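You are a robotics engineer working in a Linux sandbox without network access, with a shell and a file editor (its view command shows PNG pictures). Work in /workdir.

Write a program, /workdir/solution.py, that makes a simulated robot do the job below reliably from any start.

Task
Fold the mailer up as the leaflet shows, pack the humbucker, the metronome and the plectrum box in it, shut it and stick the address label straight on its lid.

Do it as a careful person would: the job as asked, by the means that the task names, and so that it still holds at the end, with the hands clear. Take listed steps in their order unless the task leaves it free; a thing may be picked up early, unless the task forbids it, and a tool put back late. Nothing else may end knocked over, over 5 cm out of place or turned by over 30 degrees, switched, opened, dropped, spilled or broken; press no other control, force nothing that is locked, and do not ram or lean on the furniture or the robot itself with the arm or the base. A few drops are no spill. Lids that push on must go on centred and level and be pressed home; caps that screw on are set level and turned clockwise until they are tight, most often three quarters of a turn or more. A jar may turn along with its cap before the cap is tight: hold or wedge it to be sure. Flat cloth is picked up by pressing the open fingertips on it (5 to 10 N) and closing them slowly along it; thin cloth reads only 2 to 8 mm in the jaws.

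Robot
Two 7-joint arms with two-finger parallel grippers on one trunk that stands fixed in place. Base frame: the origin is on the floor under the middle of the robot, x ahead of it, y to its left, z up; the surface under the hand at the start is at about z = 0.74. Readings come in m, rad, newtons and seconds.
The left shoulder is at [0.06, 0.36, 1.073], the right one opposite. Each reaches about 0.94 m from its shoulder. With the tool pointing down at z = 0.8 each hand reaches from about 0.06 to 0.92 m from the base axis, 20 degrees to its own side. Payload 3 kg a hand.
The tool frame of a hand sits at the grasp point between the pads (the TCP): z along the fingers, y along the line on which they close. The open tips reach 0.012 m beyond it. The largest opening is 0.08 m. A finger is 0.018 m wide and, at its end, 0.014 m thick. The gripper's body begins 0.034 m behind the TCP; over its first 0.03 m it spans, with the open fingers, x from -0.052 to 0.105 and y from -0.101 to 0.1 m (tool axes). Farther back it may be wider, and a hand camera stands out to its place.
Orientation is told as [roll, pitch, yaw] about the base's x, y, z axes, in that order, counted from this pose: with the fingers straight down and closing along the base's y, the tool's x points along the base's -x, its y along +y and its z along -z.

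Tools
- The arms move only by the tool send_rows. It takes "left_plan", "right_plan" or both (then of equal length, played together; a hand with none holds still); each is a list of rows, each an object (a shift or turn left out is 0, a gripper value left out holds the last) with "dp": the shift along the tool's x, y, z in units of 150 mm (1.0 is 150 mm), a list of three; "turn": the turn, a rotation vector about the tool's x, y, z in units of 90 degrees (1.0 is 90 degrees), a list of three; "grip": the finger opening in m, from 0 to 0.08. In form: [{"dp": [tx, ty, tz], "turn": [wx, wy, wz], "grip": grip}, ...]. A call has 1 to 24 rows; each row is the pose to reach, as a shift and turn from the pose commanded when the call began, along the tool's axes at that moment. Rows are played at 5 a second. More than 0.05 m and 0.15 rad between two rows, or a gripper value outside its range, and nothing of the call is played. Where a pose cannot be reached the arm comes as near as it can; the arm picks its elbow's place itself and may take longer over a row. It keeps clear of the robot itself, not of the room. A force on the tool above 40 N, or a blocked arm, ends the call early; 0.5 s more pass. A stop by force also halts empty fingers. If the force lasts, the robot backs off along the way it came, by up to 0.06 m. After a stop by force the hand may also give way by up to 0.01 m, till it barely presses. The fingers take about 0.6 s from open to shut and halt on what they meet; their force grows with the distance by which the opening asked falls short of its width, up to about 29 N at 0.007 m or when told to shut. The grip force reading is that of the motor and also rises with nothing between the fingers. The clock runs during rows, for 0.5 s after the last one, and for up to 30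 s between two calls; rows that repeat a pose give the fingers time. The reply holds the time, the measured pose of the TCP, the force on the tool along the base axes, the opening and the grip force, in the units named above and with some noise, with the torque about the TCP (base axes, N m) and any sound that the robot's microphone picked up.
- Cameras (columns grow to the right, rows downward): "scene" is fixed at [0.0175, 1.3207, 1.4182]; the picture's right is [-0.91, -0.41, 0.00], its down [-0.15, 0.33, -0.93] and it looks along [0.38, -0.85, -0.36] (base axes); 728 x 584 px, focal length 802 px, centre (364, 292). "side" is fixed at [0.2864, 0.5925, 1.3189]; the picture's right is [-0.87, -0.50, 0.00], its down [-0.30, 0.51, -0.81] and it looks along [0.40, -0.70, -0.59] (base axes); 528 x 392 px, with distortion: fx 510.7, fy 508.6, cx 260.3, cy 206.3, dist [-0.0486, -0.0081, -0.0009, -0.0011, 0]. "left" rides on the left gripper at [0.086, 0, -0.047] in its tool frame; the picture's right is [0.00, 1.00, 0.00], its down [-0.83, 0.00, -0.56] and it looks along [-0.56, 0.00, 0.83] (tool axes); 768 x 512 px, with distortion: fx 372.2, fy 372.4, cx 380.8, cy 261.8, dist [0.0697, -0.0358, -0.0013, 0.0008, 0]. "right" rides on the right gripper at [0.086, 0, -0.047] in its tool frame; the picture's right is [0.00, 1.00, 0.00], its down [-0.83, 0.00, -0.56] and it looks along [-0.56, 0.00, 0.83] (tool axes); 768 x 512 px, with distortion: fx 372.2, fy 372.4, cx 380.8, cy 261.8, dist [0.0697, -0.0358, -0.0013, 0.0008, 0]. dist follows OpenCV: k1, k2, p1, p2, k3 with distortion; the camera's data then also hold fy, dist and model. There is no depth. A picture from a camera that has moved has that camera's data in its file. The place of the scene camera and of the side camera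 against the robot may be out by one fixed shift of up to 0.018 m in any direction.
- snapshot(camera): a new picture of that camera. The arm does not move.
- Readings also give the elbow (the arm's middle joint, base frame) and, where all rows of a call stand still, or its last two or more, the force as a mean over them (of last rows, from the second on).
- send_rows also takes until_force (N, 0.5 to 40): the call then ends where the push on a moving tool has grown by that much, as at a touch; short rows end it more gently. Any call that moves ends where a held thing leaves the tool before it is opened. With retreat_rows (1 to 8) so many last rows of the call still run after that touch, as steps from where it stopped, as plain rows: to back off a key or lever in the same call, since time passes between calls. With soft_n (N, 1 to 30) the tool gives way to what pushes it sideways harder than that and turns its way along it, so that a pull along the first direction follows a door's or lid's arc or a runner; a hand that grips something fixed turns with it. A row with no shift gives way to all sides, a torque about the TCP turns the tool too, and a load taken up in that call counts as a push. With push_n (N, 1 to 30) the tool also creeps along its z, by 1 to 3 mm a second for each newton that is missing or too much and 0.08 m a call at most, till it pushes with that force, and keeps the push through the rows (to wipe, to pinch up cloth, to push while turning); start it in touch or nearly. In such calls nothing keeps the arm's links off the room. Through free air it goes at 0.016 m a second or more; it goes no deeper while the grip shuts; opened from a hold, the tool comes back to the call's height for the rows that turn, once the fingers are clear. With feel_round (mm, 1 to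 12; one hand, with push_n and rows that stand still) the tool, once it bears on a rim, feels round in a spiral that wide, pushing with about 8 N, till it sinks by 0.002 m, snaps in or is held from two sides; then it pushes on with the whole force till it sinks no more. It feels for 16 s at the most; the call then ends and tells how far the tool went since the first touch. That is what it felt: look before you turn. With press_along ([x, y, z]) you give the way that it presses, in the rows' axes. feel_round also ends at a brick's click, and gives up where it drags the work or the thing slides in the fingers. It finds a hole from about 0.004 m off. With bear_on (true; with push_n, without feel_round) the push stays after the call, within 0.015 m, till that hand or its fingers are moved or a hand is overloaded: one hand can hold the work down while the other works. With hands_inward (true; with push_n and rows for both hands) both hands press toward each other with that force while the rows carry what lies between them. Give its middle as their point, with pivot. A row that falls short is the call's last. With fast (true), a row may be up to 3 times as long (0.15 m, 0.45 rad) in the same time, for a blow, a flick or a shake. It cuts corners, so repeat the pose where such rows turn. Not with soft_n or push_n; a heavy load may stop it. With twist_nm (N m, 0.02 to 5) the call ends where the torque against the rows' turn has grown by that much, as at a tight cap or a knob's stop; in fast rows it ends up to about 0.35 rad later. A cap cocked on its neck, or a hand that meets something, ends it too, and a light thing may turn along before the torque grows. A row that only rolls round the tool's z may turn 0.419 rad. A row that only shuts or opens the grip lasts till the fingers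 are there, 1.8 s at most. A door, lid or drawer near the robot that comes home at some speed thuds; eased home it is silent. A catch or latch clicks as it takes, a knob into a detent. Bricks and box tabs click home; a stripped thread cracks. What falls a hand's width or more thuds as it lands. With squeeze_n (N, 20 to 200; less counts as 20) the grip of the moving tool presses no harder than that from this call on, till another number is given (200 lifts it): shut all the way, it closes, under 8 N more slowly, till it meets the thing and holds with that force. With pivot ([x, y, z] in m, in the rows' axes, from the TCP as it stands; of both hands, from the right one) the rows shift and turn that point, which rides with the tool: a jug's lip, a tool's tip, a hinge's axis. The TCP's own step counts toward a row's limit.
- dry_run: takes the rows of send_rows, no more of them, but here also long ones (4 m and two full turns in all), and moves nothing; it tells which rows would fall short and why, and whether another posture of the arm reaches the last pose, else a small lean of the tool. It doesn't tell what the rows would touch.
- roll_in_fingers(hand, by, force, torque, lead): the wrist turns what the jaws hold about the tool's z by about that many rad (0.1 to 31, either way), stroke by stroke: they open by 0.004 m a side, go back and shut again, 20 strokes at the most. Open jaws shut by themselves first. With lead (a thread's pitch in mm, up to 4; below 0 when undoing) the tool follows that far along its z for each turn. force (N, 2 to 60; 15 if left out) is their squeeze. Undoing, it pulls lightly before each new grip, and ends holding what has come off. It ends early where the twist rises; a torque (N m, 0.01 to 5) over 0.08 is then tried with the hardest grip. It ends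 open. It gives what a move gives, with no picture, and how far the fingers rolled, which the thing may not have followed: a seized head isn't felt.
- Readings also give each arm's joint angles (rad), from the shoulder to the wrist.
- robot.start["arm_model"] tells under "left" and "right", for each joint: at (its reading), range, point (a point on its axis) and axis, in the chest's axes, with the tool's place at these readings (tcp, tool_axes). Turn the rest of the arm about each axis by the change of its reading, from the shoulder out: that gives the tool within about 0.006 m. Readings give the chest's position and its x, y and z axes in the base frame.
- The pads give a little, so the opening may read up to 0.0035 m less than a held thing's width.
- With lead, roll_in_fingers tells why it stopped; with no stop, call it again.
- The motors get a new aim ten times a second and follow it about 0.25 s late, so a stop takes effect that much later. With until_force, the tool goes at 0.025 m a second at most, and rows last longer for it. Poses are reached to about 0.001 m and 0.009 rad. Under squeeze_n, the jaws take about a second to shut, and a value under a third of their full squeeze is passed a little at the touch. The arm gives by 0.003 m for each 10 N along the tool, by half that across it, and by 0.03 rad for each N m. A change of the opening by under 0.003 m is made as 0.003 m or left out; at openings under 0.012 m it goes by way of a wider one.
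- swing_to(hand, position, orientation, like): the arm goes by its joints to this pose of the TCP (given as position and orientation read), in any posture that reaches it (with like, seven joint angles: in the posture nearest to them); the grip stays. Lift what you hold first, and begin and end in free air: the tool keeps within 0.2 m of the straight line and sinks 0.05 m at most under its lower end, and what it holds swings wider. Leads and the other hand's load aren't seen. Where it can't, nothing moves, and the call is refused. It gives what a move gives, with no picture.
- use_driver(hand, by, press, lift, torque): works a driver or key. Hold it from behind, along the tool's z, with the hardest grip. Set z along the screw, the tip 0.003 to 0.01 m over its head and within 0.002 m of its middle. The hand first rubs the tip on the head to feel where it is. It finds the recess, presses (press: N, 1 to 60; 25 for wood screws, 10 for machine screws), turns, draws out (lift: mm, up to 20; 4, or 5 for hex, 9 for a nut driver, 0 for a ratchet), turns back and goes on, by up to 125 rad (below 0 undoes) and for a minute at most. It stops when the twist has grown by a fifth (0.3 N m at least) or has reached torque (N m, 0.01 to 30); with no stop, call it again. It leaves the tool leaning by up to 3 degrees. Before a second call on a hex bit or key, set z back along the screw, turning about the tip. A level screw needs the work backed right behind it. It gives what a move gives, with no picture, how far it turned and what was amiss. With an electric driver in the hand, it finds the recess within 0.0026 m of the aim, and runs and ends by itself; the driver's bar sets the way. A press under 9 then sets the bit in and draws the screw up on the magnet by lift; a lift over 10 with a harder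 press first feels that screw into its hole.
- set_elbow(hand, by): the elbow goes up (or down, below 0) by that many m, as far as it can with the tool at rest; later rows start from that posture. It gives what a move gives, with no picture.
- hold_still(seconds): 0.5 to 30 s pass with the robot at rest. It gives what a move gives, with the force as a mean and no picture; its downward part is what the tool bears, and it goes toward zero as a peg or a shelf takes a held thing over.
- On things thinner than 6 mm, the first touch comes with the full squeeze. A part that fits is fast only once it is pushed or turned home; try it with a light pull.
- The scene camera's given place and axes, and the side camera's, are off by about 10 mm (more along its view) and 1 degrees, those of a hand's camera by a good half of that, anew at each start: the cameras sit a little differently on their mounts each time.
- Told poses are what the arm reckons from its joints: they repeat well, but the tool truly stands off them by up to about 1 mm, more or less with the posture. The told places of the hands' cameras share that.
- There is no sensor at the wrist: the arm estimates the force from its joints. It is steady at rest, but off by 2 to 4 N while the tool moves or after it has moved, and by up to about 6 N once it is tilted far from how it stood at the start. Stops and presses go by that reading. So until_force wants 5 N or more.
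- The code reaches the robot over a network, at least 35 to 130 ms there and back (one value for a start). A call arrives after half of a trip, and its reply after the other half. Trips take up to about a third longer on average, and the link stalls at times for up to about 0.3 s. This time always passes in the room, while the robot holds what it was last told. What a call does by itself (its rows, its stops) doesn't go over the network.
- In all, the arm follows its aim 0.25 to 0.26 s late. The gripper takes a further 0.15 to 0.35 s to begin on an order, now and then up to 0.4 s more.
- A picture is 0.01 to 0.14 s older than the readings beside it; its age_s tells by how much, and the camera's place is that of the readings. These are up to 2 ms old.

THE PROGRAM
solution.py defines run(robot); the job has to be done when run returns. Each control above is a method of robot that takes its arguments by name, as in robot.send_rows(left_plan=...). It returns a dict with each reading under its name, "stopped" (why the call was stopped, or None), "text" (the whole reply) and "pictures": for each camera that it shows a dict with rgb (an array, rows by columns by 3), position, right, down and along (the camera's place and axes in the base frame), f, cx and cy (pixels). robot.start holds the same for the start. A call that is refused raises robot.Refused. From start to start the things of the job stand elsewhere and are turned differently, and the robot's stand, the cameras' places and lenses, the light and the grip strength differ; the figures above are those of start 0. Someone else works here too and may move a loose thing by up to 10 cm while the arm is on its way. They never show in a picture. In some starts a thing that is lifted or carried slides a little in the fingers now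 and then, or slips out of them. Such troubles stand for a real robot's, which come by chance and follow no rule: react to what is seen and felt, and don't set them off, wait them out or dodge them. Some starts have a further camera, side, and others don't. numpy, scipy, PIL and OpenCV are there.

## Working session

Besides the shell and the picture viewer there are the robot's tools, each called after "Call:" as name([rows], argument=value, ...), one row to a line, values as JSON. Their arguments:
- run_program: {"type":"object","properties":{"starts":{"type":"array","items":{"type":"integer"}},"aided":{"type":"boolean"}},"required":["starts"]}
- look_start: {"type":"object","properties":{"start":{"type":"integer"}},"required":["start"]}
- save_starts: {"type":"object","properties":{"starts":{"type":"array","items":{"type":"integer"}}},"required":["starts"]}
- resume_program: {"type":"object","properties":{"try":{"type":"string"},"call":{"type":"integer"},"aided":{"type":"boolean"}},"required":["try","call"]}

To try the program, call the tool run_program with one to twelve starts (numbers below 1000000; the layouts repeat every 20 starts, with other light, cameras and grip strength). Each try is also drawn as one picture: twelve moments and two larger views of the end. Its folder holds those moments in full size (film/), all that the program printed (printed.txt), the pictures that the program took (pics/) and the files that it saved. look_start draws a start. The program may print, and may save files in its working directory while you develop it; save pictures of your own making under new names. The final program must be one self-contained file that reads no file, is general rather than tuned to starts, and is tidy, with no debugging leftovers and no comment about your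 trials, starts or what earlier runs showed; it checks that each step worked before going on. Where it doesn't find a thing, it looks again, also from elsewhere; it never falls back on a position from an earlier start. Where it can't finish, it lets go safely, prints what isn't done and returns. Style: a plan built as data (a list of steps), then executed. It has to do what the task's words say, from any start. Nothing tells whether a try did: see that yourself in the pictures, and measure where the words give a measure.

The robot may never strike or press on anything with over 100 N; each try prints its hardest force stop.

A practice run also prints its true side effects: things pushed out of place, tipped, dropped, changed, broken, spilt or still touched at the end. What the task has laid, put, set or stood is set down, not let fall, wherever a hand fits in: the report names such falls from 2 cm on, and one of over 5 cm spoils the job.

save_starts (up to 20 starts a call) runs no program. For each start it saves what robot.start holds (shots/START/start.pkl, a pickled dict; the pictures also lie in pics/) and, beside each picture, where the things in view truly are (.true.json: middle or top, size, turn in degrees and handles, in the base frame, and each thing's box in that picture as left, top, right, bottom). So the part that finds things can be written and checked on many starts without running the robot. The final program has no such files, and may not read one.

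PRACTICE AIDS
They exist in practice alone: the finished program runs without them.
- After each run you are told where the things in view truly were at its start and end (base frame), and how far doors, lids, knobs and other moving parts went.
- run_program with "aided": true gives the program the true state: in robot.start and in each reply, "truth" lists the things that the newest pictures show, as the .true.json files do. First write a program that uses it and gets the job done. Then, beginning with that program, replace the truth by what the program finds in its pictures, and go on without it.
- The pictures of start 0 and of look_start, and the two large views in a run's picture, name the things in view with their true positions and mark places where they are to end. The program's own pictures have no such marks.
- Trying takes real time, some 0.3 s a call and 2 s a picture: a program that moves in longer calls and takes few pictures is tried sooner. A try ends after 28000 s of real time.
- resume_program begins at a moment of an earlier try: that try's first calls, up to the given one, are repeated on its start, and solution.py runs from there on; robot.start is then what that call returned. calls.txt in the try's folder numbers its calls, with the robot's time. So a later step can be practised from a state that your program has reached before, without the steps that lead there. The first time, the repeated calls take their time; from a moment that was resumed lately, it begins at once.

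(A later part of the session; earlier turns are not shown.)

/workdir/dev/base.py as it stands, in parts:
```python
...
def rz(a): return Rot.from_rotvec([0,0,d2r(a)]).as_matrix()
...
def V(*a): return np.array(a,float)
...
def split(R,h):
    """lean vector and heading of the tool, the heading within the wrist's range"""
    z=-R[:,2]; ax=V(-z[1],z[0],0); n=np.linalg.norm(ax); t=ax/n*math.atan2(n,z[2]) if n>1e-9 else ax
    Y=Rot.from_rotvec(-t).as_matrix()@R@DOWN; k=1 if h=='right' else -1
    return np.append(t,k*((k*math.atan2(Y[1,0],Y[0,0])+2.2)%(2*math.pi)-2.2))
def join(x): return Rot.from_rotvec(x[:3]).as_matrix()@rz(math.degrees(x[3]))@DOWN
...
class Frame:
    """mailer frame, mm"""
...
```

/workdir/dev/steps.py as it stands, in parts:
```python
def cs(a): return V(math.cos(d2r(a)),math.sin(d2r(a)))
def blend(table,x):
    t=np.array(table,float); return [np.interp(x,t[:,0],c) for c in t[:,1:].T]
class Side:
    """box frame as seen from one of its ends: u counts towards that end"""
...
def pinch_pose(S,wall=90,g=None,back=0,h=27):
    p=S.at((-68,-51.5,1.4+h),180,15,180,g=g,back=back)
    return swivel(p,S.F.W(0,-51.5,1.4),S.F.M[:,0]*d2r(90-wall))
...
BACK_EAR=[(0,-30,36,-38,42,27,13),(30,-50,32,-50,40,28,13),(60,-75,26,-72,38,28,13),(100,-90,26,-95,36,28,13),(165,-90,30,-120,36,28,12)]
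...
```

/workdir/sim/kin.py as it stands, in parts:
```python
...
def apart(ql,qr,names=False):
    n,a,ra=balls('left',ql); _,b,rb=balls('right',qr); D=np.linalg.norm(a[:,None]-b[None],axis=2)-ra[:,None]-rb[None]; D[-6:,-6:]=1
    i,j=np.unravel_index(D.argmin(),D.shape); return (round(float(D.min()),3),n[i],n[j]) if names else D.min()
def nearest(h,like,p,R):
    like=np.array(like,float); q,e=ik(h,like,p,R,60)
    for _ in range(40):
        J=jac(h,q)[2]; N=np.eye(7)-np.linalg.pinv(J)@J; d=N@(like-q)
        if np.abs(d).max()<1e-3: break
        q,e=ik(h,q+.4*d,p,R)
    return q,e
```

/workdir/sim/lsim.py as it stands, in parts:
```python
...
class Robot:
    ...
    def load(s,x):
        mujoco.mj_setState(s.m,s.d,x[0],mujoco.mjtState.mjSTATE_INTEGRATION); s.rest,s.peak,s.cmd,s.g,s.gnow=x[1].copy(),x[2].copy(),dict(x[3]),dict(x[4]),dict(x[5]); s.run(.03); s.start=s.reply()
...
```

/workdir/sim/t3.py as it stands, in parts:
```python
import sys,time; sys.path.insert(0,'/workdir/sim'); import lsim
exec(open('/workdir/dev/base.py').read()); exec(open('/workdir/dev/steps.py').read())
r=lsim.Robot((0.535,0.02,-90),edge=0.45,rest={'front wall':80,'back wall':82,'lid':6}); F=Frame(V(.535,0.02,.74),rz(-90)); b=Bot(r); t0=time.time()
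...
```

View /workdir/v/a.png

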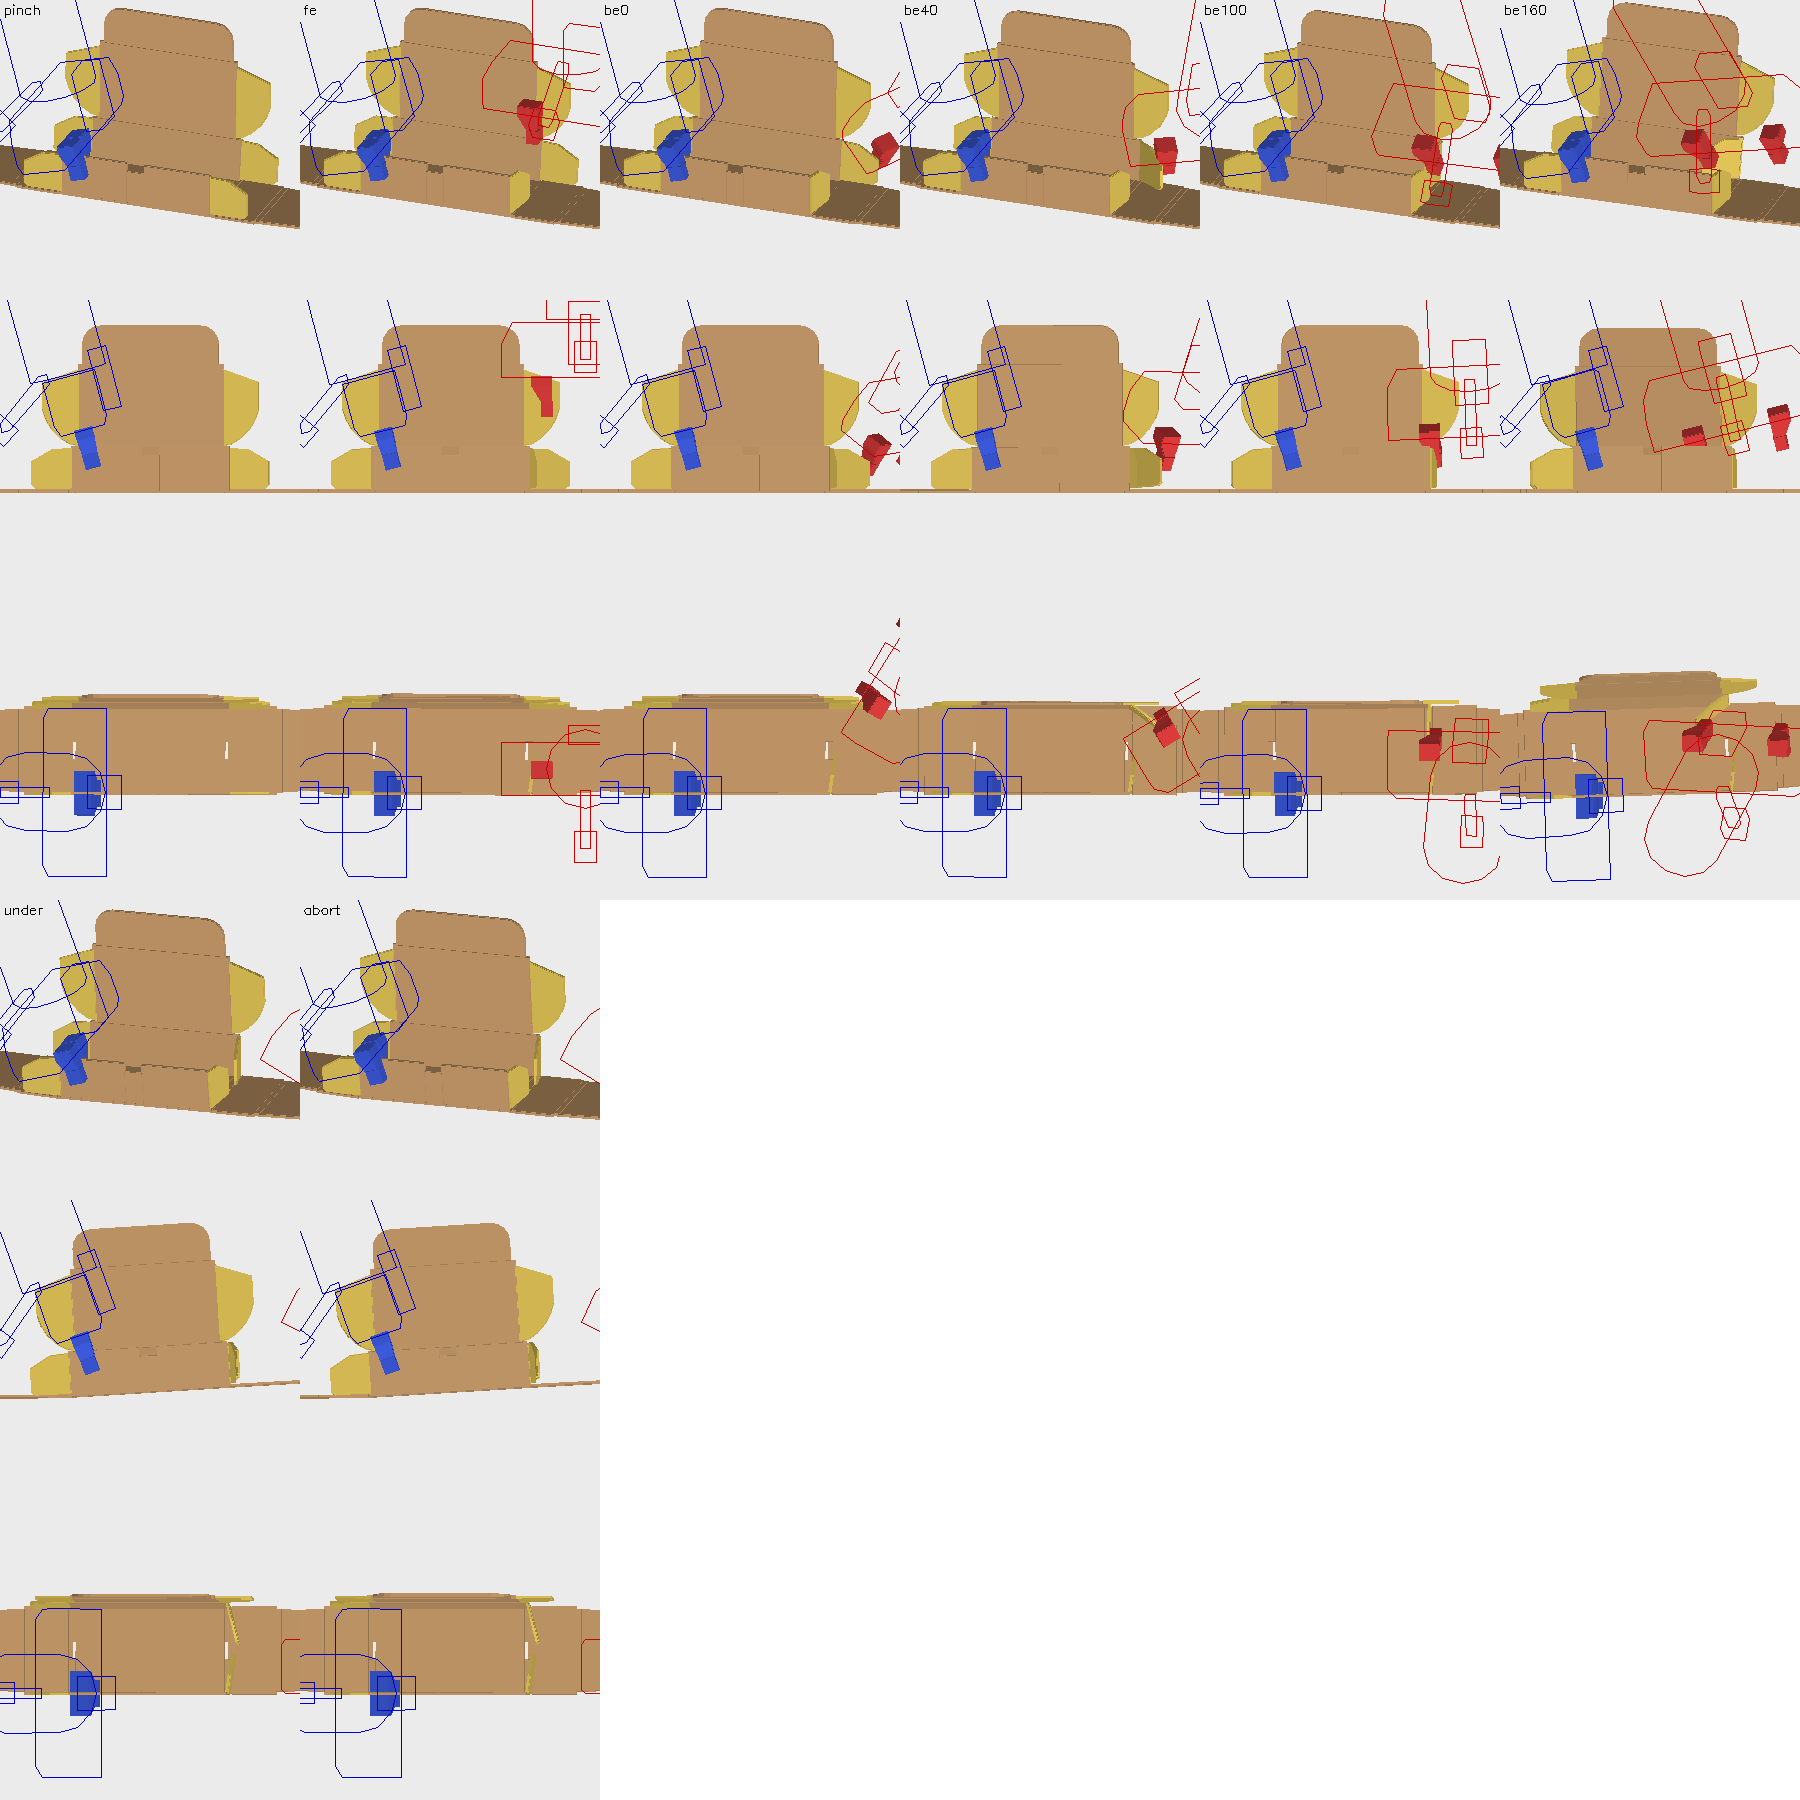

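```bash
cd /workdir; cat > sim/kp.py <<'E'
import sys,time; sys.path.insert(0,'/workdir/sim'); import kin
exec(open('/workdir/dev/base.py').read()); exec(open('/workdir/dev/steps.py').read())
np.set_printoptions(precision=2)
def path(q,poses,h='right'):
    out=[]; cur=kin.fk(h,q)[:2]; E=0
    for P in poses:
        a,c=split(cur[1],h),split(P[1],h); n=int(max(np.linalg.norm(P[0]-cur[0])/.01,np.abs(c-a).max()/.05))+1
        for t in np.linspace(0,1,n+1)[1:]:
            q,e=kin.ik(h,q,cur[0]+(P[0]-cur[0])*t,join(a+(c-a)*t)); out.append(q); E=max(E,e)
        cur=P[:2]
    return np.array(out),E
def likes(h,p,R):
    k=1 if h=='right' else -1; az=math.atan2(k*p[1]+0.36,p[0]-0.06); q7=az-k*split(R,h)[3]
    return {'N':[az+.3,.4,-.3,2.3,0,.8,q7],'A':[az+1.1,.6,-.8,2.6,.4,-.25,q7+.3],'B':[az-.6,.4,.6,2.6,-1.9,.55,q7+1.9],'C':[az+.9,.5,-.7,2.4,1.7,.4,q7-1.7]}
def report(tag,h,poses,other=None):
    for n,like in likes(h,*poses[0][:2]).items():
        q,err=kin.nearest(h,like,*poses[0][:2]); Q,E=path(q,poses[1:],h); k=1 if h=='right' else -1
        ap='' if other is None else min(kin.apart(*((other,q) if h=='right' else(q,other)),1) for q in Q)
        print(tag,n,round(max(E,err),3),'min',Q.min(0),'max',Q.max(0),'elb',min((k*kin.fk(h,q)[2][:,1]).min() for q in Q).round(2),ap)
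E
cat > sim/t6.py <<'E'
exec(open('/workdir/sim/kp.py').read())
for x,y in((.535,.02),(.535,.13),(.6,.1),(.46,.1)):
    S=Side(Frame(V(x,y,.74),rz(-90)),1); up=V(0,*cs(82)); inn=V(0,*cs(172))
    def at(a,extra=0,back=0):
        cam,lean,to,r,h,off=blend(BACK_EAR,a); c,s=cs(a)
        return S.at(V(95,51.5,1.4)+(V(c,0,0)+inn*s)*r+up*h+(V(s,0,0)-inn*c)*(off+extra),cam,lean,to,y=47,g=80,back=back)
    P=pinch_pose(S); ql=kin.nearest('left',likes('left',*P)['N'],*P)[0]
    report(f'{x} {y}','right',[at(0,5,70)]+[at(a) for a in(0,30,60,100,130,160,120,80)]+[at(80,6,80)],ql)
E
python3 sim/t6.py
```

```text
0.535 0.02 N 0.0 min [-0.55  0.35 -0.92  2.2  -0.27 -0.32 -0.82] max [1.64 0.97 0.74 2.49 1.09 0.26 0.16] elb -0.47 (0.034, 'hand', 'bulge')
0.535 0.02 A 0.0 min [-0.55  0.36 -0.92  2.2  -0.24 -0.32 -0.85] max [1.65 0.98 0.74 2.49 1.13 0.27 0.15] elb -0.47 (0.033, 'hand', 'bulge')
0.535 0.02 B 0.0 min [-0.5   0.38  0.34  1.78 -2.07 -0.32  1.01] max [-0.18  0.89  0.8   2.42 -1.57  0.83  1.85] elb -0.46 (0.071, 'w', 'hand')
0.535 0.02 C 0.0 min [ 0.47  0.38 -0.95  2.03  0.96 -0.34 -2.22] max [1.67 1.01 0.18 2.46 1.99 0.62 0.11] elb -0.36 (0.029, 'hand', 'bulge')
0.535 0.13 N 0.0 min [-0.14  0.52 -0.91  1.98 -0.25 -0.28 -0.6 ] max [1.66 1.03 0.55 2.37 0.71 0.42 0.54] elb -0.39 (0.056, 'l6', 'w')
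0.535 0.13 A 0.0 min [-0.14  0.52 -0.91  1.98 -0.25 -0.28 -0.6 ] max [1.66 1.03 0.55 2.37 0.71 0.42 0.54] elb -0.39 (0.056, 'l6', 'w')
0.535 0.13 B 0.0 min [ 0.04  0.39  0.2   1.64 -2.02 -0.28  1.22] max [ 0.34  0.91  0.42  2.27 -1.25  0.77  1.82] elb -0.36 (0.056, 'l6', 'w')
0.535 0.13 C 0.0 min [ 1.11  0.64 -1.03  1.88  0.87  0.09 -2.02] max [ 1.76  1.18 -0.52  2.31  1.93  0.53  0.36] elb -0.36 (0.041, 'l6', 'bulge')
0.6 0.1 N 0.0 min [-0.23  0.54 -0.86  1.87 -0.05 -0.16 -0.87] max [1.46 1.04 0.61 2.26 0.65 0.41 0.47] elb -0.41 (0.064, 'l6', 'bulge')
0.6 0.1 A 0.0 min [-0.21  0.56 -0.88  1.86  0.08 -0.16 -0.99] max [1.48 1.07 0.62 2.24 0.74 0.42 0.44] elb -0.41 (0.06, 'l6', 'bulge')
0.6 0.1 B 0.0 min [-0.59  0.67  0.76  1.71 -1.69  0.23  0.11] max [-0.04  1.23  0.93  2.14 -1.4   0.98  1.67] elb -0.52 (0.071, 'w', 'hand')
0.6 0.1 C 0.0 min [ 0.96  0.72 -1.03  1.72  0.93  0.21 -1.94] max [ 1.6   1.24 -0.6   2.17  1.79  0.6   0.24] elb -0.36 (0.041, 'l6', 'bulge')
0.46 0.1 N 0.0 min [-0.07  0.42 -0.98  2.23 -0.55 -0.45 -0.33] max [1.9  0.99 0.38 2.58 0.97 0.37 0.46] elb -0.37 (0.036, 'l6', 'w')
0.46 0.1 A 0.0 min [ 0.53  0.37 -0.92  2.18 -1.08 -0.58  0.36] max [ 1.69  0.77 -0.25  2.67  0.15  0.25  0.91] elb -0.36 (0.036, 'l6', 'w')
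0.46 0.1 B 0.0 min [-0.62  0.51  0.73  2.   -2.25  0.02  1.16] max [-0.15  0.93  1.18  2.5  -1.59  1.08  1.99] elb -0.48 (0.036, 'l6', 'w')
0.46 0.1 C 0.019 min [ 1.01  0.45 -0.73  1.66  2.01 -0.57 -2.22] max [ 1.29  0.91 -0.05  2.27  2.86  0.54 -1.3 ] elb -0.36 (-0.001, 'l6', 'l6')
```

```bash
cd /workdir; ls; ls dev sim runs; cat dev/base.py
```

```text
dev
dump.py
last.sh
pics
runs
shots
sim
solution.py
start0
v
dev:
base.py
camutil.py
e1.py
e10.py
e11.py
e12.py
e13.py
e14.py
e15.py
e16.py
e2.py
e3.py
e4.py
e5.py
e6.py
e7.py
e8.py
e9.py
geomfit.py
mont.py
r1.py
steps.py

runs:
002_start1
003_start1
004_start1
005_start1
006_start1
007_start1
008_start1
009_start1
010_start1
011_start1
012_start8
013_start1
014_start1
015_start1
016_start1
017_start1
018_start1
019_start1
020_start1
021_start1
022_start1
023_start1
024_start1
025_start1
026_start1
027_start1
028_start1
029_start1

sim:
kin.py
kp.py
lsim.py
t0.py
t1.py
t2.py
t3.py
t4.py
t5.py
t6.py
import math, os, pickle, time
import numpy as np, cv2
from scipy.spatial.transform import Rotation as Rot, Slerp

DOWN = np.diag([-1.0, 1.0, -1.0])
d2r = math.radians
def rx(a): return Rot.from_rotvec([d2r(a),0,0]).as_matrix()
def ry(a): return Rot.from_rotvec([0,d2r(a),0]).as_matrix()
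def rz(a): return Rot.from_rotvec([0,0,d2r(a)]).as_matrix()
def rpy2R(o): return Rot.from_euler('xyz', o).as_matrix() @ DOWN
def R2rpy(R): return Rot.from_matrix(R @ DOWN).as_euler('xyz')
def rotvec(R): return Rot.from_matrix(R).as_rotvec()
def V(*a): return np.array(a,float)
np.set_printoptions(precision=4,suppress=True,linewidth=200)
HANDS=('left','right')

def split(R,h):
    """lean vector and heading of the tool, the heading within the wrist's range"""
    z=-R[:,2]; ax=V(-z[1],z[0],0); n=np.linalg.norm(ax); t=ax/n*math.atan2(n,z[2]) if n>1e-9 else ax
    Y=Rot.from_rotvec(-t).as_matrix()@R@DOWN; k=1 if h=='right' else -1
    return np.append(t,k*((k*math.atan2(Y[1,0],Y[0,0])+2.2)%(2*math.pi)-2.2))
def join(x): return Rot.from_rotvec(x[:3]).as_matrix()@rz(math.degrees(x[3]))@DOWN
class Bot:
    def __init__(s,robot):
        s.robot=robot; s.r=robot.start; s.cmd={}; s.T={}
        s.note(robot.start)
        for h in HANDS: s.sync(h)
    def note(s,r):
        if 'left_position' in r: s.r=r
        s.fresh=set()
        for t in r.get('truth',[]) or []:
            s.T[t['name']]=t; s.fresh.add(t['name'])
        return r
    def pose(s,h): return np.array(s.r[h+'_position']), rpy2R(s.r[h+'_orientation'])
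    def force(s,h): return np.array(s.r[h+'_ft_force'])
    def sync(s,h): s.cmd[h]=s.pose(h)
    def swing(s,h,p,R,g=None):
        k=1 if h=='right' else -1; az=math.atan2(k*p[1]+0.36,p[0]-0.06)
        q7=float(az-k*split(R,h)[3]); kw={'like':[az-0.6,0.4,0.6,2.6,-1.9,0.55,q7+1.9] if R[0,2]>0.25 else [az+0.3,0.4,-0.3,2.3,0.0,0.8,q7]}
        s.note(s.robot.swing_to(hand=h,position=[float(x) for x in p],orientation=[float(x) for x in R2rpy(R)],**kw))
        s.wait(0.5); s.sync(h); s.to(h,p,R,g); s.where(h)
    def fine(s,h,p,R=None,**kw):
        s.to(h,p,R,**kw); p,R=s.cmd[h]; s.sync(h); return s.to(h,p,R)
    def move(s,step=0.03,astep=0.12,grip=None,**kw):
        """left=[(p,R[,grip])...], right=[...]"""
        paths={h:kw.pop(h) for h in HANDS if h in kw}
        n=max(len(p) for p in paths.values())
        rows={h:[] for h in paths}
        cur={h:s.cmd[h] for h in paths}
        for i in range(n):
            tg={h:paths[h][min(i,len(paths[h])-1)] for h in paths}
            k=1
            for h in paths:
                k=max(k,math.ceil(np.linalg.norm(tg[h][0]-cur[h][0])/step-1e-6),math.ceil(max(np.linalg.norm(split(tg[h][1],h)-split(cur[h][1],h)),np.linalg.norm(rotvec(cur[h][1].T@tg[h][1])))/astep-1e-6))
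            for h in paths:
                w0=split(cur[h][1],h); w=split(tg[h][1],h)-w0
                for j in range(1,k+1):
                    rows[h].append((cur[h][0]+(tg[h][0]-cur[h][0])*j/k,join(w0+w*j/k),tg[h][2] if len(tg[h])>2 else None))
                cur[h]=tg[h][:2]
        N=len(next(iter(rows.values())))
        for a in range(0,N,24):
            plans={}
            for h in rows:
                p0,R0=s.cmd[h]; pl=[]
                for p,R,g in rows[h][a:a+24]:
                    d={'dp':[float(x) for x in R0.T@(p-p0)/0.15],'turn':[float(x) for x in rotvec(R0.T@R)/(math.pi/2)]}
                    if g is not None: d['grip']=float(g)
                    pl.append(d)
                plans[h+'_plan']=pl
            r=s.note(s.robot.send_rows(**plans,**kw))
            extra=[l for l in r['text'].split('\n') if l and not l.startswith(('left_','right_','chest','time','left joints allow','right joints allow','truth','stops so far')) and 'as much as was asked' not in l]
            if extra: print('   >>',extra)
            for h in rows: s.cmd[h]=rows[h][a:a+24][-1][:2]
            if 'out of reach' in r['text'] or (r['stopped'] and 'until_force' not in kw and 'twist_nm' not in kw):
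                for h in HANDS: s.where(h)
                s.snap('scene'); s.show('abort'); pad(); raise SystemExit
            if r['stopped'] or 'push_n' in kw or 'soft_n' in kw:
                for h in rows: s.sync(h)
                if r['stopped']: return r
        return r
    def to(s,h,p=None,R=None,g=None,**kw):
        p=s.cmd[h][0] if p is None else np.array(p,float); R=s.cmd[h][1] if R is None else R
        return s.move(**{h:[(p,R) if g is None else (p,R,g)]},**kw)
    def by(s,h,d,**kw): return s.to(h,s.cmd[h][0]+np.array(d),**kw)
    def lift(s,h,dz=0.03):
        s.by(h,[0,0,dz]); s.wait(0.5); s.sync(h)
    def grip(s,h,g,**kw): return s.to(h,g=g,**kw)
    def snap(s,c):
        r=s.note(s.robot.snapshot(camera=c)); return r['pictures'][c]
    def wait(s,t): return s.note(s.robot.hold_still(seconds=t))
    def show(s,tag=''):
        a=' '.join(f"{''.join(w[0] for w in n.split()[1:]).upper()}={t['now']:.0f}" for n,t in sorted(s.T.items()) if 'now' in t and n in s.fresh and abs(t['now'])>=1.5)
        m=s.T.get('mailer',{})
        print(f"[{s.r['time']:.1f}] {tag}: {a} | {m.get('centre')} {m.get('yaw')} t{m.get('tilt')} | FL {s.r['left_ft_force']} FR {s.r['right_ft_force']}")
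    def where(s,h):
        print('   ',h,s.r[h+'_position'],np.round(np.degrees(s.r[h+'_orientation']),1),'cmd err',np.round((s.pose(h)[0]-s.cmd[h][0])*1000,1),'w',s.r[h+'_gripper_width'],'q',s.r[h+'_joint angles'])

def truth_frame(b):
    """mailer frame from the truth list"""
    m=b.T['mailer']; O=np.array(m['centre']); yaw=m['yaw']
    best=[]
    for n,(u,v) in {'mailer left inner wall':(-158,0),'mailer right inner wall':(158,0),'mailer left wall top':(-151.1,0),'mailer right wall top':(151.1,0),'mailer left outer wall':(-98.3,0),'mailer right outer wall':(98.3,0)}.items():
        if n in b.fresh and 'pivot' in b.T[n]:
            d=np.array(b.T[n]['pivot'])-O
            if np.hypot(*d[:2])>0.08:
                a=math.degrees(math.atan2(d[1],d[0]))+(180 if u<0 else 0)
                best.append((a-yaw+180)%360-180)
    if best: yaw+=float(np.clip(np.mean(best),-0.5,0.5))
    O[2]=0.74
    return O,rz(yaw)
def pad():
    if 'lsim' not in globals(): print('\n'*2+' '*3000)

class Frame:
    """mailer frame, mm"""
    def __init__(s,O,M): s.O=np.array(O,float); s.M=M
    def W(s,u,v,z): return s.O+s.M@V(u,v,z)/1000
    def loc(s,p): return s.M.T@(np.array(p)-s.O)*1000
    def R(s,cam,lean=0,to=0):
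        """camera side towards angle cam (deg from +u), hand's top leaning by lean towards angle to"""
        ax=rz(to+90)@V(1,0,0)
        return s.M@Rot.from_rotvec(ax*d2r(lean)).as_matrix()@rz(cam+180)@DOWN
    def at(s,pt,R,off=(0,0,12)):
        """tcp pose that puts the tool point off (mm) at pt"""
        return (s.W(*pt)-R@V(*off)/1000,R)
def press(b,h,F,pt,R,g,n=25):
    b.to(h,*F.at((pt[0],pt[1],90),R),g=g)
    b.fine(h,*F.at((pt[0],pt[1],pt[2]+6),R))
    b.to(h,*F.at((pt[0],pt[1],pt[2]-6),R),until_force=6,step=0.001)
    b.to(h,push_n=n,bear_on=True); b.wait(1)
def ang(b,*names):
    return ' '.join(f"{n}={b.T['mailer '+n]['now']:.0f}" for n in names if 'mailer '+n in b.fresh)
def rep(b,F,h,off,tag):
    p,Rm=b.pose(h); print('    pt',F.loc(p+Rm@V(*off)/1000).round(1),'w',b.r[h+'_gripper_width'],end=' '); b.show(tag)
def ysign(F,R,d):
    """sign of tool y that points along d (mailer frame)"""
    return float(np.sign((F.M.T@R)[:,1]@V(*d)))
def touch(b,h,F,pt,R,off,g=None):
    b.to(h,*F.at((pt[0],pt[1],70),R,off),g=g)
    b.fine(h,*F.at((pt[0],pt[1],6),R,off))
    b.to(h,*F.at((pt[0],pt[1],-5),R,off),until_force=6,step=0.001)
    p,Rm=b.pose(h); z=F.loc(p+Rm@V(*off)/1000)[2]; print('   touch z',round(z,2),b.force(h))
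    b.fine(h,*F.at((pt[0],pt[1],z+3),R,off))
    return z
def hold(b,h,F,pt,R,g,deep=7,off=(0,0,12)):
    """position-controlled press; pt z is the surface under the tool point"""
    b.to(h,*F.at((pt[0],pt[1],pt[2]+70),R,off),g=g)
    b.to(h,*F.at((pt[0],pt[1],pt[2]+4),R,off))
    b.to(h,*F.at((pt[0],pt[1],pt[2]-deep),R,off),step=0.002)
def sweep(theta,L,lean,d,half=1.4):
    """fingertip corner (outward, up) that holds a flap of length L at angle theta"""
    a,l=d2r(theta),d2r(lean); p=V(math.cos(a),math.sin(a)); n=V(math.sin(a),-math.cos(a))
    q=L*p+half*n+d*V(-math.sin(l),-math.cos(l)) if theta<90-lean else (L-d)*p+half*n
    return q[0],q[1]+1.4
def angles(b,tag,cams=('scene',)):
    for c in cams: b.snap(c)
    b.show(tag)
def dry(b,**paths):
    plans={}
    for h,pl in paths.items():
        p0,R0=b.cmd[h]
        plans[h+'_plan']=[{'dp':[float(x) for x in R0.T@(p-p0)/0.15],'turn':[float(x) for x in rotvec(R0.T@R)/(math.pi/2)]} for p,R in pl]
    try: r=b.robot.dry_run(**plans)
    except b.robot.Refused as e: return 'REFUSED '+str(e)
    return r['text']
def run(robot):
    try: run_(robot)
    except SystemExit: pass
    pad()
```

```bash
cd /workdir; cat dev/steps.py; cat dev/e14.py; tail -5 runs/029_start1/calls.txt
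```

```text
def cs(a): return V(math.cos(d2r(a)),math.sin(d2r(a)))
def blend(table,x):
    t=np.array(table,float); return [np.interp(x,t[:,0],c) for c in t[:,1:].T]
class Side:
    """box frame as seen from one of its ends: u counts towards that end"""
    def __init__(s,F,sign): s.F=F; s.s=sign; s.hand='right' if sign>0 else 'left'; s.other='left' if sign>0 else 'right'
    def R(s,cam,lean=0,to=0): return s.F.R(cam,lean,to) if s.s>0 else s.F.R(180-cam,lean,180-to)
    def at(s,pt,cam,lean=0,to=0,y=0,x=0,g=None,back=0):
        p=s.F.at((s.s*pt[0],pt[1],pt[2]),s.R(cam,lean,to),(x,s.s*y,12+back))
        return p if g is None else p+(g/1000,)
def swivel(pose,c,w):
    Q=Rot.from_rotvec(w).as_matrix(); return (c+Q@(pose[0]-c),Q@pose[1])+tuple(pose[2:])
def pinch_pose(S,wall=90,g=None,back=0,h=27):
    p=S.at((-68,-51.5,1.4+h),180,15,180,g=g,back=back)
    return swivel(p,S.F.W(0,-51.5,1.4),S.F.M[:,0]*d2r(90-wall))
def front_ear(b,S,top=165,dwell=3):
    def at(a,off=0,z=27):
        d=cs(a); n=V(d[1],-d[0]); c=V(95,-51.5)+31*d+n*(1.4+off+7*abs(n[0])+9*abs(n[1]))
        return S.at((*c,z),-90,y=47,g=80)
    b.move(**{S.hand:[at(0,8,80),at(0,8)]+[at(a) for a in np.linspace(0,top,10)]})
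    b.wait(dwell); b.show('front ear top')
    b.move(**{S.hand:[at(a) for a in np.linspace(top,80,4)[1:]]+[at(80,6,90)]}); b.show('front ear')
BACK_EAR=[(0,-30,36,-38,42,27,13),(30,-50,32,-50,40,28,13),(60,-75,26,-72,38,28,13),(100,-90,26,-95,36,28,13),(165,-90,30,-120,36,28,12)]
def back_ear(b,S,wall=80,top=160,dwell=3,draw=None):
    up=V(0,*cs(wall)); inn=V(0,*cs(wall+90))
    def at(a,extra=0,back=0):
        cam,lean,to,r,h,off=blend(BACK_EAR,a); c,s=cs(a)
        return S.at(V(95,51.5,1.4)+(V(c,0,0)+inn*s)*r+up*h+(V(s,0,0)-inn*c)*(off+extra),cam,lean,to,y=47,g=80,back=back)
    b.move(**{S.hand:[at(0,5,70),at(0,5)]}); draw and draw('be0')
    for a0,a1 in((0,40),(40,100),(100,top)):
        b.move(**{S.hand:[at(a) for a in np.linspace(a0,a1,4)[1:]]}); draw and draw(f'be{a1}'); b.show(f'back ear {a1}')
    b.wait(dwell); b.show('back ear top')
    b.move(**{S.hand:[at(a) for a in np.linspace(top,80,4)[1:]]+[at(80,6,80)]}); b.show('back ear')
def roll_pose(S,a,fold,v=-20,g=None,extra=0,L=51,d=13):
    """a: outer wall, fold: the two upper creases together"""
    lean=float(np.interp(a,[20,70],[25,0])); t=a+fold
    top=V(98.3,1.4)+52.8*cs(a)+6.9*cs(a+fold/2); p=cs(t); n=V(p[1],-p[0]); ax=cs(90-lean); out=cs(-lean)
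    if t<90-lean: c=top+L*p+1.4*n-d*ax+7*out
    else: c=top+(L-d)*p+1.4*n+7*out*float(np.clip(n@out*4,-1,1))
    c=c+extra*n
    if g is None: g=0 if fold<1 else max(0,min(56,fold*2,99.7-(c[0]+7)+np.interp(fold,[100,150],[14,0])))
    return S.at((c[0],v,c[1]),-90,lean,0,y=g/2+7,g=g)
def roll(b,S,draw=None):
    F=S.F; held=pinch_pose(S); pivot=F.W(-S.s*98.3,0,0)
    tipped=swivel(held,pivot,-S.s*F.M[:,1]*d2r(5.5))
    start=roll_pose(S,15,0); away=(start[0]+F.M@V(S.s*0.016,0,-0.004),)+start[1:]
    b.move(**{S.other:[tipped],S.hand:[(away[0]+V(0,0,0.08),)+away[1:]]}); b.show('tipped')
    b.move(**{S.hand:[away]}); draw and draw('under')
    b.move(**{S.other:[tipped,tipped,held],S.hand:[roll_pose(S,a,0) for a in(15,22,30)]},step=0.008); b.show('lifted')
    b.move(**{S.hand:[roll_pose(S,a,0) for a in np.linspace(30,90,7)[1:]]}); b.show('up'); draw and draw('up')
    for f0,f1 in((0,60),(60,100),(100,140),(140,165),(165,180)):
        b.move(**{S.hand:[roll_pose(S,90,f) for f in np.linspace(f0,f1,5)[1:]]}); b.show(f'fold {f1}'); draw and draw(f'f{f1}')
    end=roll_pose(S,90,180)
    b.move(**{S.hand:[end[:2]+(0.03,)]}); b.show('open')
    b.by(S.hand,[0,0,0.08]); b.show('side done')

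def bear(b,hand,at,force=28,high=70,drag=(0,0,0)):
    """at(z) is the pose that is z above touch"""
    low=at(-5); low=(low[0]+V(*drag)/1000,)+low[1:]
    b.move(**{hand:[at(high),at(4)]}); b.move(**{hand:[at(0),low]},step=0.003)
    b.move(**{hand:[low]*3},push_n=force,bear_on=True,press_along=[float(x) for x in low[1].T@V(0,0,-1)]); b.cmd[hand]=low[:2]
def unbear(b,hand,at,high=70):
    b.move(**{hand:[at(20)]}); b.wait(0.5); b.sync(hand); b.move(**{hand:[at(high)]})
def base_hold(S): return lambda z: S.at((-52,-4,2.8+z),-90,22,90,x=-9,g=78)
def flap_hold(S): return lambda z: S.at((-183,0,2.8+z),180,10,180,x=9,g=68)
def wall_pose(S,a,lean=28,d=14,extra=0):
    o,z=sweep(a,53,lean,d); p=S.at((30,-51.5-o-extra,z),90,lean,-90,x=9,y=-47,g=80); return p
def wall_hover(S): return S.at((35,-118,40),90,28,-90,x=9,y=-47,g=80)
def wall_side(S): return S.at((85,-100,90),90,28,-90,x=9,y=-47,g=80)
def wall_turn(S):
    p,R,g=S.at((160,-90,130),90,28,-90,x=9,y=-47,g=80); p[0]=max(p[0],0.38); return p,R,g
def station(S,cam=0):
    p,R=S.at((190,0,150),cam); p[0]=max(p[0],0.40); return p,R,0.08
def lid_at(S,pt): return S.at(pt,-80,55,10,y=-40,g=80)
def lid_pose(S,a,u=64,r=170): return lid_at(S,(u,*(V(51.5,1.4)+r*cs(a)+13*cs(a-90))))
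def lever_pose(S,z): return S.at((-50,-96,2.8+z),-90,x=-9,g=30)
def raise_back(b,S,top=64,edge=75,draw=None):
    b.move(**{S.other:[lever_pose(S,60),lever_pose(S,4)],S.hand:[lid_at(S,(140,140,170)),lid_at(S,(108,218,130))]})
    b.move(**{S.other:[lever_pose(S,-(96-edge)*math.tan(d2r(15))-1.5)]},step=0.002); angles(b,'lever'); print(b.T.get('mailer tuck flap',{}).get('centre'))
    b.move(**{S.hand:[lid_at(S,(108,218,34)),lid_at(S,(62,218,34)),lid_pose(S,17)]}); draw and draw('under')
    b.move(**{S.other:[lever_pose(S,0),lever_pose(S,3),lever_pose(S,50)]}); b.show('propped')
    bear(b,S.other,base_hold(S),drag=(-2,0,0),high=55); b.show('held'); b.where(S.other)
    b.move(**{S.hand:[lid_pose(S,a) for a in np.linspace(19,top+8,7)[1:]]}); angles(b,'bw top'); draw and draw('bw')
    b.move(**{S.hand:[lid_pose(S,a) for a in(50,35,22)]+[lid_pose(S,22,104),lid_at(S,(150,180,170)),station(S)]}); b.show('bw')
def crease_front(b,S,dwell=10,draw=None):
    b.swing(S.hand,*wall_turn(S)); b.move(**{S.hand:[wall_side(S),wall_hover(S),wall_pose(S,-4,extra=14)]})
    b.move(**{S.hand:[wall_pose(S,a) for a in np.linspace(-4,143,16)]}); b.wait(dwell); b.show('fw top'); b.where(S.hand); b.where(S.other); draw and draw('fw2')
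    b.move(**{S.hand:[wall_pose(S,a) for a in np.linspace(143,68,5)[1:]]+[wall_pose(S,68,extra=25),wall_hover(S),wall_side(S),wall_turn(S)]}); b.show('fw')
    b.swing(S.hand,*station(S))
def crease_back(b,S,dwell=25,draw=None):
    b.move(**{S.hand:[lid_at(S,(130,180,170)),lid_pose(S,20,104),lid_pose(S,20),lid_pose(S,29)]})
    unbear(b,S.other,base_hold(S)); b.show('let go')
    bear(b,S.other,flap_hold(S)); b.show('held')
    b.move(**{S.hand:[lid_pose(S,a) for a in np.linspace(29,152,15)[1:]]}); b.wait(dwell); angles(b,'bw top'); draw and draw('bw2')
    b.move(**{S.hand:[lid_pose(S,a) for a in np.linspace(152,78,9)[1:]]+[lid_pose(S,78,104),station(S)]}); angles(b,'bw')
    unbear(b,S.other,flap_hold(S),90); angles(b,'free')

def cage_poses(x,y,yaw,z,gap=1.5):
    G=Frame(V(x,y,0.74),rz(yaw)); R=G.R(-90)
    return dict(left=G.at((-156.2-gap,61.8+gap,z),R)+(0,),right=G.at((156.2+gap,-61.8-gap,z),R)+(0,))
def cage(b,P,Q):
    def go(*poses,**kw): b.move(left=[p['left'] for p in poses],right=[p['right'] for p in poses],**kw)
    go(cage_poses(*P,60,6)); go(cage_poses(*P,5,6)); go(cage_poses(*P,0.7,6),cage_poses(*P,0.7),step=0.003)
    go(*[cage_poses(*(np.array(P)*(1-t)+np.array(Q)*t),0.7) for t in np.linspace(0,1,6)[1:]],step=0.008)
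    go(cage_poses(*Q,0.7,5),cage_poses(*Q,70,5)); angles(b,'caged')
def pinch(b,S,wall=80):
    b.swing(S.other,*pinch_pose(S,wall,g=30,back=90))
    b.move(**{S.other:[pinch_pose(S,wall,g=30,back=40),pinch_pose(S,wall,g=30,back=2)]})
    b.grip(S.other,0); b.show('pinched'); b.where(S.other)
    b.move(**{S.other:[pinch_pose(S,90)]}); b.show('upright'); b.where(S.other)
def run_(robot):
    b=Bot(robot); t0=time.time()
    F=Frame(V(0.536,0.02,0.74),rz(-88.5)); S=Side(F,1)
    p,R,_=base_hold(S)(-10); b.cmd['left']=(b.cmd['left'][0]-V(0,0,.010),b.cmd['left'][1])
    crease_back(b,S); angles(b,'D')
    print('real',time.time()-t0)
48 114.2 s send_rows
49 115.2 s hold_still
50 116.3 s send_rows
51 116.4 s snapshot
52 116.4 s snapshot
```

```bash
cd /workdir; ls runs/029_start1 runs/029_start1/film runs/029_start1/pics; cat last.sh; cat runs/029_start1/printed.txt | cut -c1-250 | head -50; python -c "
import json
d=json.load(open('shots/1/pics/000_scene.true.json')) if False else None
"; ls shots/1 shots/1/pics; cat dump.py
```

```text
runs/029_start1:
calls.txt
film
film.png
pics
printed.txt
solution.py

runs/029_start1/film:
00_13s.png
01_23s.png
02_33s.png
03_45s.png
04_62s.png
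05_64s.png
06_76s.png
07_82s.png
08_107s.png
09_113s.png
10_116s.png
11_116s.png

runs/029_start1/pics:
046_scene.json
046_scene.png
060_scene.json
060_scene.png
064_scene.json
064_scene.png
068_scene.json
068_scene.png
069_scene.json
069_scene.png
d=$(ls -d runs/* | sort -V | tail -1); echo $d; grep -v '^ *$' $d/printed.txt | cut -c1-${1:-220}
[72.0] let go: BW=28 FW=81 | [0.535, 0.02, 0.741] -88.0 t0 | FL [0.1, 0.9, 0.2] FR [-1.5, 0.2, -1.2]
[78.4] held: BW=28 | [0.533, 0.021, 0.742] -89.0 t0 | FL [-10.2, 3.7, 29.4] FR [-1.6, -1.2, -1.1]
[107.2] bw top: FW=80 LBE=-6 L=19 | [0.533, 0.021, 0.742] -89.0 t0 | FL [-9.2, 3.2, 28.7] FR [-1.2, -0.5, 0.4]
[113.4] bw:  | [0.533, 0.021, 0.742] -89.0 t0 | FL [-8.3, 0.8, 28.4] FR [0.2, 0.1, 0.3]
[116.3] free:  | [0.533, 0.021, 0.742] -89.0 t0 | FL [0.4, 1.6, -0.3] FR [0.1, -0.5, 0.4]
[116.3] D:  | [0.533, 0.021, 0.742] -89.0 t0 | FL [0.4, 1.6, -0.3] FR [0.1, -0.5, 0.4]
real 65.32683205604553


                                                                                                                                                                                                                                                          
shots/1:
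pics
start.pkl

shots/1/pics:
000_left.json
000_left.png
000_left.true.json
000_right.json
000_right.png
000_right.true.json
000_scene.json
000_scene.png
000_scene.true.json
000_side.json
000_side.png
000_side.true.json
import json,glob,pickle,numpy as np
for s in range(20):
    T={}
    for f in glob.glob(f'shots/{s}/pics/*.true.json'):
        for t in json.load(open(f))['things']: T.setdefault(t['name'],t)
    st=pickle.load(open(f'shots/{s}/start.pkl','rb'))
    print('==',s,list(st['pictures']),st['left_position'],st['right_position'],st['chest position'],st['pictures']['scene']['position'])
    for n,t in T.items():
        if 'moves' not in t and n!='mailer inside': print('   ',n,t.get('centre',t.get('top')),t.get('size'),t.get('yaw'))
```

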